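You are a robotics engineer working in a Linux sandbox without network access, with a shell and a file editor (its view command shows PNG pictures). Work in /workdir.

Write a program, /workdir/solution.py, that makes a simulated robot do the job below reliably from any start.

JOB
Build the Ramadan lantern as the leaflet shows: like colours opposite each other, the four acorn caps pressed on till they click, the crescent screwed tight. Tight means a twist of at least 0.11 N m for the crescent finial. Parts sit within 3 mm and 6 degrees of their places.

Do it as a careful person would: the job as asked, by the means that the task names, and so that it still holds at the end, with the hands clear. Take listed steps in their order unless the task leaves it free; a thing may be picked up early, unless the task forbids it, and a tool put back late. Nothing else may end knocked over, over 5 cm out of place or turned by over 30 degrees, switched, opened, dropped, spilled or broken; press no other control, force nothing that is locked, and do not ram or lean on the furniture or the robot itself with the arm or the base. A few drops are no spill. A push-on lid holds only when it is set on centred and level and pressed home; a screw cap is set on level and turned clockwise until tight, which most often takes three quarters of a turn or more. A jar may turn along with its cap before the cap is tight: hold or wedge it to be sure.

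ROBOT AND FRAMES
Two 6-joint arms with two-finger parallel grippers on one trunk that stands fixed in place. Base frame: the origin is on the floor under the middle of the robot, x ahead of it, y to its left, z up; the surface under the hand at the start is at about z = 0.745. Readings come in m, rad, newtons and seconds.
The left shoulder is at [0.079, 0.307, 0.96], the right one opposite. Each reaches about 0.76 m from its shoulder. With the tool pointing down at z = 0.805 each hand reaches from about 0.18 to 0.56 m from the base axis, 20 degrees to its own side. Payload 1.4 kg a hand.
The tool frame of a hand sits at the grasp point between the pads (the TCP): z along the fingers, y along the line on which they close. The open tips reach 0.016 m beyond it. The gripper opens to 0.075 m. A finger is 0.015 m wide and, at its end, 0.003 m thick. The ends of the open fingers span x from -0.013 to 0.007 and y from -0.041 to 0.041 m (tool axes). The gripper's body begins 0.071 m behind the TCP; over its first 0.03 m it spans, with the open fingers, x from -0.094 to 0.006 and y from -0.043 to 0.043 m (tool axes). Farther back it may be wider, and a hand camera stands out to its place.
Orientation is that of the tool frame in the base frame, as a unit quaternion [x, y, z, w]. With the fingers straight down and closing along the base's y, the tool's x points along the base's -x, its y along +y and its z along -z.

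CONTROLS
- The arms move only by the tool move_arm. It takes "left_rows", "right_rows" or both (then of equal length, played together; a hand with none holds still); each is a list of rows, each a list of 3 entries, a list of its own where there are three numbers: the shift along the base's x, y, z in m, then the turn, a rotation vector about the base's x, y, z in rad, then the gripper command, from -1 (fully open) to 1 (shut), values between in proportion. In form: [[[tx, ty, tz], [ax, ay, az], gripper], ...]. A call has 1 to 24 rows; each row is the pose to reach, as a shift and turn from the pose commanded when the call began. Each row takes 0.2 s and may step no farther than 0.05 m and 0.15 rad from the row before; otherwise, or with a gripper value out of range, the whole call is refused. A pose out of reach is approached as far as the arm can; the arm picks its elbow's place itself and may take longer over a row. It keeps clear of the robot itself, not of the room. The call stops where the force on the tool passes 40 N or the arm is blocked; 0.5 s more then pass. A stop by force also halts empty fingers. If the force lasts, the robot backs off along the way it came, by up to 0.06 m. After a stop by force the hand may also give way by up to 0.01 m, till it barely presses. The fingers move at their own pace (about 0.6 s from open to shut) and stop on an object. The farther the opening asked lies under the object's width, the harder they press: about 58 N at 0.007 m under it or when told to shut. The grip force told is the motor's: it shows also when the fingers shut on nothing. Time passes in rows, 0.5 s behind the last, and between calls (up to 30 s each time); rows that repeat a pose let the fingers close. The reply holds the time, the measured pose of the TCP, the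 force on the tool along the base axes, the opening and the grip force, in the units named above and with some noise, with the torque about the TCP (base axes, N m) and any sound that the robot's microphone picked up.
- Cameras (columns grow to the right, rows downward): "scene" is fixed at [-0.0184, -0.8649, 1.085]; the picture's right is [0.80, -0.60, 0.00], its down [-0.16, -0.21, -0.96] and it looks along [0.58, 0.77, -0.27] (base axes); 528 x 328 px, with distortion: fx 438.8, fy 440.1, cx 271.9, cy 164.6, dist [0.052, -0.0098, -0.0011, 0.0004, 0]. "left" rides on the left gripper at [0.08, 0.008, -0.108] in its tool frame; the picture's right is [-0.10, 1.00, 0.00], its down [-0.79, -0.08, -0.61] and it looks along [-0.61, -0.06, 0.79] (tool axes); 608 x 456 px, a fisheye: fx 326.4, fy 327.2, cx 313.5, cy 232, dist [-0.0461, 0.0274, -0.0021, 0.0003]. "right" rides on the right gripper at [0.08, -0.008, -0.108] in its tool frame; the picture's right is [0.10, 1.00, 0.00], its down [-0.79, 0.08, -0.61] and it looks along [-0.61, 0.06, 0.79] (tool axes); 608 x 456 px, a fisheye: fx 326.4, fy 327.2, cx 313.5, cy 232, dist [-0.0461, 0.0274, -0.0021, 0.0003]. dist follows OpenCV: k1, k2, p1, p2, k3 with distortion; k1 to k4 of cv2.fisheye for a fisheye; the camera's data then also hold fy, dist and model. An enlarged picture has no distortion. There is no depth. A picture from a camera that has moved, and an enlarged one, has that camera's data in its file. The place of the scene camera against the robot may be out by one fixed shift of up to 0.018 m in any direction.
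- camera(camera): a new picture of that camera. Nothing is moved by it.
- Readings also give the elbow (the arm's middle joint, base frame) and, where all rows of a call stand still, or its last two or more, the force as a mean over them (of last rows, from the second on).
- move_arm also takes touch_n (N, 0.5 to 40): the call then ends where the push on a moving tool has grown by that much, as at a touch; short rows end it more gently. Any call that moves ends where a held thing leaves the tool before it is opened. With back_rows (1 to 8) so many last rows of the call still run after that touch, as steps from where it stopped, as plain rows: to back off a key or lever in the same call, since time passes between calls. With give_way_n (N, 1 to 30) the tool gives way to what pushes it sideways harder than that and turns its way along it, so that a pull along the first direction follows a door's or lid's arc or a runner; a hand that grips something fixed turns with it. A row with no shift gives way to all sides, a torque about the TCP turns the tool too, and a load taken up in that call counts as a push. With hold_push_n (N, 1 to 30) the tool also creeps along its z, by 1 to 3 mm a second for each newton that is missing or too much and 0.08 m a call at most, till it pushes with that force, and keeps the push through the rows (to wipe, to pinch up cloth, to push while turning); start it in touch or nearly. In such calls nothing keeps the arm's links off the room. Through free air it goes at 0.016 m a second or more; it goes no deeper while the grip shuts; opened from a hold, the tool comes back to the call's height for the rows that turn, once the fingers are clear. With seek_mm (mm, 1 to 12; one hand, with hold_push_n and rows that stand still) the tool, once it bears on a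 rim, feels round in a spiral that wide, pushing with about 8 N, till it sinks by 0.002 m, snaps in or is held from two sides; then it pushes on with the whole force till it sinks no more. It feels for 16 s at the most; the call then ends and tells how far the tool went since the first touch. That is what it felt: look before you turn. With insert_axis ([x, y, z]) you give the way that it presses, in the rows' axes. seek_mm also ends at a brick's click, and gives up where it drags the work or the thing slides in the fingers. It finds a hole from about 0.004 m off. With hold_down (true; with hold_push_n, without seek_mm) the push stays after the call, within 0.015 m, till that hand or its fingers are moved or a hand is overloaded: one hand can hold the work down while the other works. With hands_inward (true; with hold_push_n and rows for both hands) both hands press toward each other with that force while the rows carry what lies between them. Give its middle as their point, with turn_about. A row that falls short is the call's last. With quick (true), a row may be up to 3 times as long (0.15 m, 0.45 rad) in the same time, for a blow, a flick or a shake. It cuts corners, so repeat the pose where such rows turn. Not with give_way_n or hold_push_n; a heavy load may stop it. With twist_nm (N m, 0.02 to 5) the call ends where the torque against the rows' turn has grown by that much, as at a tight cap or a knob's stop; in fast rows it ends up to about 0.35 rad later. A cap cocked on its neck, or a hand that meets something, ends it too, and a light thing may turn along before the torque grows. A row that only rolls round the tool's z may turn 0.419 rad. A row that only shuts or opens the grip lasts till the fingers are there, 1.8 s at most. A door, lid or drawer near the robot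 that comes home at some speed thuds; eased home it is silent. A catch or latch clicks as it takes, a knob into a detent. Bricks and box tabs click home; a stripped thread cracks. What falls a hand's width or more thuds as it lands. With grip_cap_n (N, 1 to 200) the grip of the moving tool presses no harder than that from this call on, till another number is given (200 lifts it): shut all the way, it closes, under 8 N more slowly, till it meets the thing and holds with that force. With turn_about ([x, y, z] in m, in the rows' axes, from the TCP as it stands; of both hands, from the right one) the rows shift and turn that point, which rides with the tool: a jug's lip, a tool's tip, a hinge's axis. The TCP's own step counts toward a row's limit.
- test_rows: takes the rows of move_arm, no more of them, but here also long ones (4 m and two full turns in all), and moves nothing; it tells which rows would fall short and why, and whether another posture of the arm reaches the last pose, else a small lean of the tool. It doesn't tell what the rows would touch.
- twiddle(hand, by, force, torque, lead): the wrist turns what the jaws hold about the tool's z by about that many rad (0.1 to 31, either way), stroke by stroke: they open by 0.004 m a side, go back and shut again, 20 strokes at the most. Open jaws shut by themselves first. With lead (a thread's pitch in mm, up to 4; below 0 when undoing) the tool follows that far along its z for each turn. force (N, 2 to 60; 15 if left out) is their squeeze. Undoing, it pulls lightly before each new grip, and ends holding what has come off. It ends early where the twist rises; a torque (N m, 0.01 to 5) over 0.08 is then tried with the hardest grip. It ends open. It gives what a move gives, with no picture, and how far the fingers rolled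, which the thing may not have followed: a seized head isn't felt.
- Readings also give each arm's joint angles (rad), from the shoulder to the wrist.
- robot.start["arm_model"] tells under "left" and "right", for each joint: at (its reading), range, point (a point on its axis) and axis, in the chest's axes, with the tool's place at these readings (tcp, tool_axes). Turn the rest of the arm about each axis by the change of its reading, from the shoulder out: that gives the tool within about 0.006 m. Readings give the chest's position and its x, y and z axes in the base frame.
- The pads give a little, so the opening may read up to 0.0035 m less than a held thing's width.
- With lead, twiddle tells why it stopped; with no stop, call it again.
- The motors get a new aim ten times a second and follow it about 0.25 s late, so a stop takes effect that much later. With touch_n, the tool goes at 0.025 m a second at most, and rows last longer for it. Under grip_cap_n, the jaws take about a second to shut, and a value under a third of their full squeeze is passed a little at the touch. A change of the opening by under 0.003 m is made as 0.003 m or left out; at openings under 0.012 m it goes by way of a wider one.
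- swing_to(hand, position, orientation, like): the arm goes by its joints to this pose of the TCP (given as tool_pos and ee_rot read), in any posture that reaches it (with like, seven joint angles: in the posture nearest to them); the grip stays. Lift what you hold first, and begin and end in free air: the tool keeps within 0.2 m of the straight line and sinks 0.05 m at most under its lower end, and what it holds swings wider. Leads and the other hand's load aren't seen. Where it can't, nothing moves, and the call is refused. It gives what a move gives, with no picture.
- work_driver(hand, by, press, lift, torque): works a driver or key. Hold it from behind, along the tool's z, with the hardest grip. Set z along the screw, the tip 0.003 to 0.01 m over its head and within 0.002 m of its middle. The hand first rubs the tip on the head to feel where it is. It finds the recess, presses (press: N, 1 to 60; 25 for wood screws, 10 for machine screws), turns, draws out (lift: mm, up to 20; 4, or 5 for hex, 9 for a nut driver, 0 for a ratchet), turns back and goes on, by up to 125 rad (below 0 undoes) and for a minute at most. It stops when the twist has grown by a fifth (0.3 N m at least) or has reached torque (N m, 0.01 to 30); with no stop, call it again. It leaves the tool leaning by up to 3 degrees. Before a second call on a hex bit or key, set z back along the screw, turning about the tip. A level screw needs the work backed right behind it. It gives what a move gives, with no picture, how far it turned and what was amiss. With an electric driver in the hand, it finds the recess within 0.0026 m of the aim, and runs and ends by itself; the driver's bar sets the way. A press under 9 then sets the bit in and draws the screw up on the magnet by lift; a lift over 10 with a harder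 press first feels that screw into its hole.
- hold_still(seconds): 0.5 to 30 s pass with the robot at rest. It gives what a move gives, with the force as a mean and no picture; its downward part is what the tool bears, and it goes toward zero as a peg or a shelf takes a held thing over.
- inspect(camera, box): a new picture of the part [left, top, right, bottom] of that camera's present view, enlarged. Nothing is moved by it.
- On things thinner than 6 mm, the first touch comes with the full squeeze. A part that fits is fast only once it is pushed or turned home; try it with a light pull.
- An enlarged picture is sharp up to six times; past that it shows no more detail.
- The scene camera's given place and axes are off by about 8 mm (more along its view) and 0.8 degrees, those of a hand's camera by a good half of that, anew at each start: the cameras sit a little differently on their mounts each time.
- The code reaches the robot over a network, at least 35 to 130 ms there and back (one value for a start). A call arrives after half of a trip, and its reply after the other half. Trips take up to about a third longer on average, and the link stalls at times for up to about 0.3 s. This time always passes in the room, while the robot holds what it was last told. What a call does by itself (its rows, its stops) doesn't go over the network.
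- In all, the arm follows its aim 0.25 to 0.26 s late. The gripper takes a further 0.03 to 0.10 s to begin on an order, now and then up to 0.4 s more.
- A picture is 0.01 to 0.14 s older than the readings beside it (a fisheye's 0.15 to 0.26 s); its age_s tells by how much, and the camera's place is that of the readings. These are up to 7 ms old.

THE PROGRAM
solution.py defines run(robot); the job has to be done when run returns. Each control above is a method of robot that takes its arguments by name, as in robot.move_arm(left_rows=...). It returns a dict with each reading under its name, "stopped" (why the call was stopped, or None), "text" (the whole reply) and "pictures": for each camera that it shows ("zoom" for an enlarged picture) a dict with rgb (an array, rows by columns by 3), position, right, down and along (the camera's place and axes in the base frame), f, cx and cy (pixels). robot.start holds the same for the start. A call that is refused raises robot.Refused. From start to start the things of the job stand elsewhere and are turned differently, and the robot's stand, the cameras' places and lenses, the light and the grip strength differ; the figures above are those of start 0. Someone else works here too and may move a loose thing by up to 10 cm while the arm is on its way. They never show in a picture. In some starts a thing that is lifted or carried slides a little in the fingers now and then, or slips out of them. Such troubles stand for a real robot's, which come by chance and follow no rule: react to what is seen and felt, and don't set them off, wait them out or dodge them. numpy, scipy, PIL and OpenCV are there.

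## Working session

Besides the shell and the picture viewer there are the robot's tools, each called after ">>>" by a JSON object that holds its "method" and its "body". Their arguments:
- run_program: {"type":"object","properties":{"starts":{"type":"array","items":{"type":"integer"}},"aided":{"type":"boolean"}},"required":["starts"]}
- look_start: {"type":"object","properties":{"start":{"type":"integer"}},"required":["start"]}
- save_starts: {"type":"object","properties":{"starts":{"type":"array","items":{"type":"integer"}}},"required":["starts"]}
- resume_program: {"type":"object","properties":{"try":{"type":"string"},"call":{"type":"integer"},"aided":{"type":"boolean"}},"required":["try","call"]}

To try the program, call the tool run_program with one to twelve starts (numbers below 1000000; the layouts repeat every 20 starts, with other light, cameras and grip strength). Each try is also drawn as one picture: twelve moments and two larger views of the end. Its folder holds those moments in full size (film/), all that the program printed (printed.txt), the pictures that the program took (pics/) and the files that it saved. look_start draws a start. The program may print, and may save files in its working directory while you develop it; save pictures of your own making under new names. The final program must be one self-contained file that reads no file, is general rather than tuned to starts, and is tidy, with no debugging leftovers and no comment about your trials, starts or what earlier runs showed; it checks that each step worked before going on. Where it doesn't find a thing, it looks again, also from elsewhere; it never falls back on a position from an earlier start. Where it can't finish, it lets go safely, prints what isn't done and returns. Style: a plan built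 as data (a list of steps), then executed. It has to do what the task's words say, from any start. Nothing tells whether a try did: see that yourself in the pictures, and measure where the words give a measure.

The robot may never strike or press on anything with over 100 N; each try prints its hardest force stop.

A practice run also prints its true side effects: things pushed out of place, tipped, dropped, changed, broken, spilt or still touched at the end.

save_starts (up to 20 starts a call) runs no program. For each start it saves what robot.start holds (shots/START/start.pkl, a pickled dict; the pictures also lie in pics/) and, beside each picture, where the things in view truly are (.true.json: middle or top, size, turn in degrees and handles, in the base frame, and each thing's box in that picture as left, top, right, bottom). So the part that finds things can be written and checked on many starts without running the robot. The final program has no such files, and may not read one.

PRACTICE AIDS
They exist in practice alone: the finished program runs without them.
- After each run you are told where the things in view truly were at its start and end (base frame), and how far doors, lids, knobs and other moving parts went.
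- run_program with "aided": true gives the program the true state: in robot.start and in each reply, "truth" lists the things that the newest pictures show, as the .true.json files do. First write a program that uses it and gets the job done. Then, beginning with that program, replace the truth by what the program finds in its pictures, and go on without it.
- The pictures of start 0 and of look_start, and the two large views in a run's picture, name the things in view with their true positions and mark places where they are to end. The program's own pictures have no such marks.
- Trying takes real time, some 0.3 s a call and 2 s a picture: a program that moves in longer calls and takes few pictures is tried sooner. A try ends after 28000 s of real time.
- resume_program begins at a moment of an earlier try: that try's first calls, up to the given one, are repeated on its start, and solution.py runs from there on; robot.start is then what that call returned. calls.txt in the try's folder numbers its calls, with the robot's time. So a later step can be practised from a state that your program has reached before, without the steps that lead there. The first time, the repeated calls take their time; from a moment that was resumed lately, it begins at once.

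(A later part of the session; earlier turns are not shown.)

```bash
cd /workdir && wc -l src/* dev/*.py
```

```text
    92 src/00_head.py
   101 src/10_kin.py
   287 src/20_shapes.py
   193 src/30_vision.py
   168 src/40_arm.py
    46 src/50_calib.py
   151 src/55_survey.py
    92 src/57_kinds.py
   136 src/60_room.py
   296 src/70_bench.py
   197 src/80_hands.py
   125 src/85_build.py
    20 src/90_plan.py
     7 dev/at.py
  1928 dev/core.py
    42 dev/dry.py
    81 dev/dv.py
     4 dev/ed.py
    22 dev/exp_closeups.py
     1 dev/fake.py
     4 dev/fresh.py
   121 dev/harness.py
   111 dev/lib0.py
    13 dev/mont.py
     6 dev/res.py
   165 dev/vis0.py
  4409 total
```

```bash
cd /workdir && cat src/00_head* src/10_kin* src/20_shapes*
```

```text
"""Builds the Ramadan lantern with both arms, guided by the hand cameras.

The job is the list PLAN at the end of this file. Poses are 4 x 4 matrices in metres; the sizes of
the parts and of the gripper are written in millimetres. A part's frame has its origin in the middle
of its underside and z upward, as the part sits in the finished lantern.
"""
import itertools
from contextlib import contextmanager
from dataclasses import dataclass, field, replace
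from functools import cached_property

import cv2
import numpy as np
from scipy import ndimage
from scipy.spatial import ConvexHull, cKDTree
from scipy.spatial.transform import Rotation

MM = 1e-3
DEG = np.pi / 180
TABLE_Z = 0.745
X, Y, Z = range(3)


class Trouble(Exception):
    """A step did not come out as it should."""


# ---------------------------------------------------------------------------- geometry

def unit(vectors):
    vectors = np.asarray(vectors, float)
    return vectors / (np.linalg.norm(vectors, axis=-1, keepdims=True) + 1e-12)


def shift(x=0.0, y=0.0, z=0.0):
    """Pose(s) that only translate."""
    offset = np.stack(np.broadcast_arrays(x, y, z), -1)
    pose = np.tile(np.eye(4), offset.shape[:-1] + (1, 1))
    pose[..., :3, 3] = offset
    return pose


def turn(axis, angle):
    """Pose(s) that only rotate, about a coordinate axis."""
    angle = np.asarray(angle, float)
    i, j = (axis + 1) % 3, (axis + 2) % 3
    pose = np.tile(np.eye(4), angle.shape + (1, 1))
    pose[..., i, i] = pose[..., j, j] = np.cos(angle)
    pose[..., j, i] = np.sin(angle)
    pose[..., i, j] = -np.sin(angle)
    return pose


def inverse(pose):
    return np.linalg.inv(pose)


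def apply(pose, points):
    return points @ pose[:3, :3].T + pose[:3, 3]


def nudged(pose, change):
    """The pose shifted by change[:3] and turned about its own origin by change[3:], in outer axes."""
    result = pose.copy()
    result[:3, 3] += change[:3]
    result[:3, :3] = Rotation.from_rotvec(change[3:]).as_matrix() @ pose[:3, :3]
    return result


def difference(pose, origin):
    """The change(s) that nudge origin into pose."""
    spin = pose[..., :3, :3] @ np.swapaxes(origin[..., :3, :3], -1, -2)
    return np.concatenate([pose[..., :3, 3] - origin[..., :3, 3], Rotation.from_matrix(spin).as_rotvec()], -1)


def between(start, end, count):
    """Evenly spaced poses on the straight way from start (left out) to end."""
    change = difference(end, start)
    return np.array([nudged(start, change * i / count) for i in range(1, count + 1)])


def tool_frame(heading, tilt=0.0, lean=0.0):
    """Tool orientation(s): fingers down, tilted toward the heading; the camera is on the side opposite to it."""
    return turn(Z, heading) @ turn(X, lean) @ turn(Y, np.pi - np.asarray(tilt))


def yaw_of(pose):
    return np.arctan2(pose[1, 0], pose[0, 0])


def wrapped(angle, period=2 * np.pi):
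    return (angle + period / 2) % period - period / 2
# ---------------------------------------------------------------------------- kinematics

SHOULDER_X, SHOULDER_Y, SHOULDER_Z = 0.06, 0.3, 0.96
JOINT_AXES = (Z, Y, Y, Y, X, Z)
LINKS = ((0.02, 0, 0), (0, 0, 0.264), (-0.06, 0, 0.245), (0, 0, 0.074), (0, 0, 0), (0.044, 0, 0.1663))
JOINT_LOW = np.array([-1.9, -1.536, 0.035, -1.536, -1.536, -2.06])
JOINT_HIGH = np.array([1.9, 2.06, 3.05, 1.536, 1.536, 2.06])
JOINT_MIDDLE = np.array([0.0, 0.5, 1.5, 1.0, 0.0, 0.0])
JOINT_STIFFNESS = np.array([80.0, 80.0, 80.0, 10.0, 10.0, 10.0])
LINK_MASSES = ((1, 1.25, (0, 0, 0.132)), (2, 0.9, (-0.05, 0, 0.125)), (3, 0.45, (0, 0, 0.055)),
               (4, 0.35, (0, 0, 0.005)), (5, 0.46, (0.012, 0, 0.099)))


def joint_frames(joints):
    """The frames behind each of the six joints, and the tool's, relative to the shoulder."""
    frames, pose = [], np.eye(4)
    for index, (axis, link) in enumerate(zip(JOINT_AXES, LINKS)):
        frames.append(pose @ turn(axis, joints[..., index]))
        pose = frames[-1] @ shift(*link)
    return frames + [pose]


def solve_joints(tool):
    """Joint angles for tool pose(s) relative to the shoulder; NaN where the arm is too short."""
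    wrist = (tool @ shift(*-np.array(LINKS[5])))[..., :3, 3]
    swing = np.arctan2(wrist[..., 1], wrist[..., 0])
    local = turn(Z, -swing) @ tool
    pitch = np.arctan2(local[..., 0, 2], local[..., 2, 2]) % (2 * np.pi)
    out = np.hypot(wrist[..., 0], wrist[..., 1]) - LINKS[0][0] - LINKS[3][2] * np.sin(pitch)
    up = wrist[..., 2] - LINKS[3][2] * np.cos(pitch)
    upper, fore = LINKS[1][2], np.linalg.norm(LINKS[2])
    cosine = (out ** 2 + up ** 2 - upper ** 2 - fore ** 2) / (2 * upper * fore)
    bend = np.arccos(np.where(np.abs(cosine) < 1, cosine, np.nan))
    lift = np.arctan2(out, up) - np.arctan2(fore * np.sin(bend), upper + fore * np.cos(bend))
    elbow = bend - np.arctan2(LINKS[2][0], LINKS[2][2])
    return np.stack([swing, lift, elbow, pitch - lift - elbow, -np.arcsin(local[..., 1, 2].clip(-1, 1)),
                     np.arctan2(local[..., 1, 0], local[..., 1, 1])], -1)


def joint_room(joints):
    """How far (rad) postures are from a joint limit or a stretched elbow; negative if out of reach."""
    room = np.minimum(joints - JOINT_LOW, JOINT_HIGH - joints).min(-1)
    return np.nan_to_num(np.minimum(room, 0.5 * (joints[..., 2] - 0.55)), nan=-1.0)


def gravity_torques(joints):
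    frames = joint_frames(joints)
    torques = np.zeros(joints.shape)
    for link, mass, centre in LINK_MASSES:
        place = (frames[link] @ shift(*centre))[..., :3, 3]
        for j in range(link + 1):
            lever, axis = place - frames[j][..., :3, 3], frames[j][..., :3, JOINT_AXES[j]]
            torques[..., j] += 9.81 * mass * (axis[..., 0] * lever[..., 1] - axis[..., 1] * lever[..., 0])
    return torques


def strain_for(joints, force, point):
    """How far the commands have to pass the joints for a point of the tool to push with that force."""
    *frames, tool = joint_frames(joints)
    place = (tool @ shift(*point))[..., :3, 3]
    levers = [np.cross(frame[..., :3, axis], place - frame[..., :3, 3]) for frame, axis in zip(frames, JOINT_AXES)]
    return np.stack([(lever * force).sum(-1) for lever in levers], -1) / JOINT_STIFFNESS


class ArmModel:
    """Where the tool and its camera truly are, given the motors' readings.

    The rows of `errors` are the joints' zero offsets, gain errors, play and sag under torque, the
    misplacement of the arm's stand and that of the camera on the hand.
    """
    USUAL = 1e-3 * np.array([[0, 0, 0, 0, 0, 0], [0, -5.7, -5.3, -3.6, 3.8, -0.3], [3.0, 2.4, 3.3, 1.0, 4.9, 2.8],
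                             [0, 1.0, 0.7, 4.0, -2.2, 0], [0, 0, 0, 0, 0, 0], [0, 0, 0, 0, 0, 0]])
    SPREAD = 1e-3 * np.array([[35, 35, 35, 35, 35, 35], [1.5, 2.5, 3, 2, 2, 0.7], [0.5, 2, 2, 1, 0.8, 0.7],
                              [0.5, 0.8, 0.8, 2.4, 1.8, 1.7], [25, 25, 2.5, 8, 6, 40], [3.6, 3.6, 4.2, 5.5, 5.5, 5.5]])
    PLAY_TORQUE = 0.17

    def __init__(self, shoulder, nominal_mount, errors=USUAL):
        self.shoulder, self.nominal_mount, self.errors = shoulder, nominal_mount, errors
        self.stand = nudged(shoulder, errors[4])
        self.mount = nudged(nominal_mount, errors[5])

    def with_errors(self, errors):
        return ArmModel(self.shoulder, self.nominal_mount, errors)

    def joint_errors(self, joints, strain=0.0):
        offset, gain, play, sag = self.errors[:4]
        torque = gravity_torques(joints) + JOINT_STIFFNESS * strain
        return offset + gain * (joints - JOINT_MIDDLE) - play * np.tanh(torque / self.PLAY_TORQUE) - sag * torque

    def tool(self, joints, strain=0.0):
        """The true tool pose; strain is the commanded joint angles less the measured ones."""
        return self.stand @ joint_frames(joints + self.joint_errors(joints, strain))[-1]

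    def joints(self, tool):
        """The readings at which the tool truly has the given pose(s)."""
        true = solve_joints(inverse(self.stand) @ tool)
        return true - self.joint_errors(true - self.errors[0])

    def room(self, tool):
        """Roughly how much room the joints have at the given pose(s) of the tool."""
        return joint_room(solve_joints(inverse(self.stand) @ tool) - self.errors[0])
# ---------------------------------------------------------------------------- shapes

class Shape:
    """A rigid thing as the cameras see it (creases and round outlines) and as it takes up room (convex blocks)."""

    def __init__(self, spacing=2.0):
        self.spacing = spacing
        self.creases = np.zeros((0, 12))   # point, direction, the normals of the two faces
        self.rounds = np.zeros((0, 6))     # centre of a circle about z, radius, the surface normal (outward, up)
        self.blocks = []                   # the face planes and the corners of each block

    def dots(self, start, end):
        """Points along an edge. They lie sparser on a long one, lest it outweigh the short ones."""
        length = np.linalg.norm(end - start)
        count = max(1, round(min(2 * length, 4.5 * np.sqrt(length)) / self.spacing))
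        return start + np.outer((np.arange(count) + 0.5) / count, end - start)

    def crease(self, start, end, normal, other):
        start, end = np.array(start, float), np.array(end, float)
        points = self.dots(start, end)
        rest = np.tile(np.r_[unit(end - start), unit(normal), unit(other)], (len(points), 1))
        self.creases = np.vstack([self.creases, np.c_[points * MM, rest]])
        return self

    def outline(self, polygon, z, up=1):
        """A closed line drawn on a level face."""
        for a, b in zip(polygon, np.roll(polygon, -1, 0)):
            self.crease([*a, z], [*b, z], [0, 0, up], [0, 0, up])
        return self

    def circle(self, radius, z, up=1, centre=(0, 0), rim=False):
        """A circle on a level face; a rim is also seen from the side."""
        count = max(12, int(2 * np.pi * radius / self.spacing))
        angle = np.arange(count) * 2 * np.pi / count
        out = np.c_[np.cos(angle), np.sin(angle), 0 * angle]
        face = np.tile([0.0, 0.0, up], (count, 1))
        rows = np.c_[(radius * out + [*centre, z]) * MM, np.cross([0, 0, 1], out), out if rim else face, face]
        self.creases = np.vstack([self.creases, rows])
        return self

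    def block(self, points):
        points = np.array(points, float) * MM
        hull = ConvexHull(points)
        self.blocks.append((np.unique(hull.equations.round(7), axis=0), points[hull.vertices]))
        return self

    def slab(self, polygon, low, high):
        return self.block([[*point, z] for point in polygon for z in (low, high)])

    def prism(self, polygon, low, high, convex=True):
        """An upright prism over a polygon that runs counterclockwise."""
        polygon = np.array(polygon, float)
        following = np.roll(polygon, -1, 0)
        sides = unit([[dy, -dx, 0] for dx, dy in following - polygon])
        for i, (a, b) in enumerate(zip(polygon, following)):
            self.crease([*a, high], [*b, high], sides[i], [0, 0, 1])
            self.crease([*a, low], [*b, low], sides[i], [0, 0, -1])
            if sides[i] @ sides[i - 1] < 0.85:
                self.crease([*a, low], [*a, high], sides[i], sides[i - 1])
        return self.slab(polygon, low, high) if convex else self

    def turned(self, profile, centre=(0, 0)):
        """A convex body of revolution; the profile lists (radius, z) from the bottom up."""
        profile = np.array(profile, float)
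        for a, b in zip(profile, profile[1:]):
            along = unit(b - a)
            for radius, z in self.dots(a, b):
                row = [centre[0] * MM, centre[1] * MM, z * MM, radius * MM, along[1], -along[0]]
                self.rounds = np.vstack([self.rounds, row])
        return self.block([[*point, z] for radius, z in profile for point in ring(radius, 12) + centre])

    def add(self, other, pose=np.eye(4)):
        """Takes in another shape; its round parts have to stay upright."""
        creases = other.creases.reshape(-1, 4, 3) @ pose[:3, :3].T
        creases[:, 0] += pose[:3, 3]
        self.creases = np.vstack([self.creases, creases.reshape(-1, 12)])
        self.rounds = np.vstack([self.rounds, np.c_[apply(pose, other.rounds[:, :3]), other.rounds[:, 3:]]])
        self.blocks += [(planes @ inverse(pose), apply(pose, corners)) for planes, corners in other.blocks]
        return self

    @property
    def corners(self):
        return np.vstack([corners for _, corners in self.blocks])

    def distance(self, points):
        """A lower bound of each point's distance from the shape; negative inside."""
        return np.min([(points @ planes[:, :3].T + planes[:, 3]).max(-1) for planes, _ in self.blocks], axis=0)

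    def hides(self, points, eye):
        """Which of the points the shape hides from the eye."""
        hidden = np.zeros(len(points), bool)
        for planes, _ in self.blocks:
            height = points @ planes[:, :3].T + planes[:, 3] + 0.3 * MM
            climb = (eye - points) @ planes[:, :3].T
            crossing = -height / np.where(climb == 0, 1e-12, climb)
            hidden |= np.where(climb < 0, crossing, 0).max(1).clip(0) < np.where(climb >= 0, crossing, 1).min(1).clip(max=1)
        return hidden

    def edges(self, eye):
        """What an eye sees of the edges: rows of point, direction, outward normal and whether on the outline."""
        rows = self.creases
        view = eye - rows[:, :3]
        first, second = (view * rows[:, 6:9]).sum(1), (view * rows[:, 9:12]).sum(1)
        found = [np.c_[rows[:, :6], rows[:, 6:9] + rows[:, 9:12], first * second < 0][(first > 0) | (second > 0)]]
        rows = self.rounds
        view = eye - rows[:, :3]
        cosine = (rows[:, 3] * rows[:, 4] - view[:, 2] * rows[:, 5]) / (np.hypot(*view[:, :2].T) * rows[:, 4] + 1e-12)
        grazed = np.abs(cosine) < 0.97
        rows, view, cosine = rows[grazed], view[grazed], cosine[grazed]
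        for side in (1, -1):
            angle = np.arctan2(view[:, 1], view[:, 0]) + side * np.arccos(cosine)
            out = np.c_[np.cos(angle), np.sin(angle), 0 * angle]
            points, normals = rows[:, :3] + rows[:, 3:4] * out, rows[:, 4:5] * out + rows[:, 5:6] * [0, 0, 1]
            found.append(np.c_[points, unit(np.cross(normals, eye - points)), normals, np.ones(len(rows))])
        found = np.vstack(found)
        return found[~self.hides(found[:, :3], eye)]

    @cached_property
    def skin(self):
        """Points spread over the surface, a few millimetres apart."""
        low, high = self.corners.min(0), self.corners.max(0)
        step = max(2.5 * MM, (high - low).max() / 35)
        axes = [np.linspace(a, b, int((b - a) / step) + 2) for a, b in zip(low, high)]
        grid = np.stack(np.meshgrid(*axes), -1).reshape(-1, 3)
        found = [self.corners, self.creases[:, :3]]
        for planes, _ in self.blocks:
            heights = grid @ planes[:, :3].T + planes[:, 3]
            near = np.abs(heights.max(1)) < 0.6 * step
            points = grid[near] - heights[near].max(1)[:, None] * planes[heights[near].argmax(1), :3]
            found.append(points[(points @ planes[:, :3].T + planes[:, 3]).max(1) < 0.1 * MM])
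        points = np.vstack(found)
        return points[np.unique((points / (2.5 * MM)).round(), axis=0, return_index=True)[1]]


def square(half, centre=(0, 0)):
    return half * np.array([[1, 1], [-1, 1], [-1, -1], [1, -1]]) + centre


def rectangle(x0, x1, y0, y1):
    return np.array([[x1, y1], [x0, y1], [x0, y0], [x1, y0]], float)


def ring(radius, count):
    angle = np.arange(count) * 2 * np.pi / count
    return radius * np.c_[np.cos(angle), np.sin(angle)]


def quarter_turns(points):
    """The plane points and their copies a quarter, a half and three quarters of a turn on."""
    return [np.array(points, float) @ turn(Z, k * np.pi / 2)[:2, :2].T for k in range(4)]


ROD_OFFSET = 40.0
ROD_TIP = 119.0
BASE_TOP = 17.0


def base_shape():
    shape = Shape(2.5).prism(square(61.4), 4, 11).prism(square(56), 11, BASE_TOP).circle(20.5, BASE_TOP)
    for centre in square(ROD_OFFSET):
        shape.outline(square(8.25, centre), BASE_TOP)
        shape.turned([(2.4, BASE_TOP), (2.4, 115), (0.7, ROD_TIP)], centre).circle(0.7, ROD_TIP, centre=centre, rim=True)
    return shape


def holder_shape():
    shape = Shape().turned([(19.95, 0.8), (19.95, 18)]).slab(ring(19, 12), 0, 1)
    return shape.circle(19.95, 18, rim=True).circle(19.95, 0.8, -1, rim=True).circle(16.3, 18)


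def candle_shape():
    shape = Shape().turned([(15, 3), (15, 46)]).turned([(2, 46), (4.6, 53), (0.4, 62.5)]).slab(ring(14.5, 12), 0, 3)
    return shape.circle(14.9, 46, rim=True).circle(15, 3, -1, rim=True)


def pillar_shape(half=7.8, groove=2.0, core=5.1):
    section = np.vstack(quarter_turns([(half, -groove), (core, -groove), (core, groove), (half, groove), (half, half)]))
    shape = Shape(1.8).prism(section, 0, 95, convex=False).slab(square(core), 0, 95)
    for post in quarter_turns(rectangle(groove, half, groove, half)):
        shape.slab(post, 0, 95)
    for end, up in ((0, -1), (95, 1)):
        shape.circle(2.7, end, up)
    return shape


def pane_shape(half=34.2, height=88.4, cut=1.8):
    face = [(half, cut), (half, height - cut), (half - cut, height), (cut - half, height),
            (-half, height - cut), (-half, cut), (cut - half, 0), (half - cut, 0)]
    star = ring(1, 16) * np.tile([21.3, 12.8], 8)[:, None] + (0, height / 2)
    flat = Shape(2.5).prism(face, -1.5, 1.5).outline(star, 1.6).outline(star, -1.6, -1)
    return Shape().add(flat, turn(X, np.pi / 2))


def top_shape(half=53.8, thick=3.0, collar=27.9, mouth=25.4):
    shape = Shape(2.5).prism(square(half), 0, thick, convex=False).prism(square(collar), thick, 16, convex=False)
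    shape.outline(square(mouth), 16)
    for side in quarter_turns(rectangle(mouth, half, -half, half)):
        shape.slab(side, 0, thick)
    for wall in quarter_turns(rectangle(mouth, collar, -collar, collar)):
        shape.slab(wall, 0, 16)
    shape.spacing = 1.0
    for centre in square(ROD_OFFSET):
        shape.circle(3, thick, centre=centre).circle(3, 0, -1, centre)
    return shape


def cap_shape():
    shape = Shape(1.0).turned([(7.05, 0), (7.42, 4), (7.45, 8), (7.3, 11.5), (6.6, 14.5), (5.05, 16.6), (3.7, 18), (0.3, 20)])
    return shape.circle(7.05, 0, -1, rim=True).circle(3.7, 0, -1)


def dome_shape():
    shape = Shape().prism(square(24.75), 0.5, 9).prism(square(29), 9, 11)
    shape.turned([(19.5, 11), (23.4, 15.5), (26.2, 21.5), (26.2, 27.5), (24.6, 33.5), (22.1, 39.5), (18.4, 45.5), (9.6, 54.5)])
    shape.turned([(9.6, 54.5), (7.5, 59), (7.5, 65.4)]).slab(square(24), 0, 1)
    shape.spacing = 0.8
    return shape.circle(7.5, 65.4, rim=True).turned([(2.5, 65.4), (2.5, 72.3), (1.8, 73.2)]).circle(1.8, 73.2, rim=True)


def crescent_shape(middle=32.0, outer=15.0, bite=36.5, inner=11.5, thick=2.5):
    shape = Shape(1.2).turned([(8.45, 0), (8.45, 10.5), (3.05, 18.4)])
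    shape.circle(8.45, 0, -1, rim=True).circle(8.45, 10.5, rim=True).circle(3.9, 0, -1)
    apart = bite - middle
    rise = (outer ** 2 - inner ** 2 + apart ** 2) / (2 * apart)
    horn = np.sqrt(outer ** 2 - rise ** 2)
    back, hollow = [np.c_[radius * np.sin(angles), centre - radius * np.cos(angles)] for radius, centre, angles in (
        (outer, middle, np.linspace(-1, 1, 25) * np.arctan2(horn, -rise)),
        (inner, bite, np.linspace(-1, 1, 25) * np.arctan2(horn, apart - rise)))]
    moon = Shape(2.0).prism(np.vstack([back, hollow[-2:0:-1]]), -thick, thick, convex=False)
    for i in range(0, 24, 3):
        moon.slab(np.vstack([back[i:i + 4], hollow[[i, i + 3]]]), -thick, thick)
    return shape.add(moon, turn(X, np.pi / 2))


def tray_shape(half_x, half_y):
    """The rim of a tray."""
    shape = Shape()
    for sign in (1, -1):
        shape.slab(sign * rectangle(half_x - 9, half_x, -half_y, half_y), 0, 11)
        shape.slab(sign * rectangle(-half_x, half_x, half_y - 9, half_y), 0, 11)
    return shape


def leaflet_shape(half=210.0, height=297.0, lean=28.0):
    """The leaflet leans back from its lower edge, which runs along y."""
    return Shape(8).add(Shape(8).prism(rectangle(0, 3, -half, half), 0, height), turn(Y, lean * DEG))


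RACK = Shape().slab(rectangle(-26, 26, 2, 14), 0, 16).slab(rectangle(-26, 26, -14, -2), 0, 16)
LEAFLET_PROP = Shape().block([(x, y, z) for x, z in ((-8, 0), (190, 0), (135, 270)) for y in (-220, 220)])


FULL_GAP = 75 * MM
FINGER_SECTIONS = ((16, -6, 3), (-2, -22, 6), (-24, -42, 11), (-42, -62, 19), (-54, -94, 22), (-63, -94, 22))


def finger_shape(side):
    """One finger with its pad at y = 0, from the sections (z, far edge in x, thickness)."""
    shape = Shape()
    for low, high in ((0, 3), (2, 4), (3, 6)):
        shape.block([(x, side * y, z) for z, far, thick in FINGER_SECTIONS[low:high] for x in (6, far) for y in (0, thick)])
    return shape


def palm_shape():
    """The finger rail, the motor, the wrist and the camera on its bracket."""
    shape = Shape().slab(rectangle(-94, 6, -43, 43), -88, -63).slab(ring(33, 12) + (-44, 0), -200, -88)
    shape.slab(rectangle(-20, 75, -25, 25), -135, -108)
    return shape.slab(rectangle(60, 112, -30, 30), -145, -93)


FINGERS = {side: finger_shape(side) for side in (1, -1)}
PALM = palm_shape()


def fingers_shape(gap):
    shape = Shape()
    for side, finger in FINGERS.items():
        shape.add(finger, shift(y=side * gap / 2))
    return shape


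def gripper_shape(gap, camera=True):
    shape = fingers_shape(gap).add(PALM)
    if not camera:
        del shape.blocks[-2:]
    return shape
```

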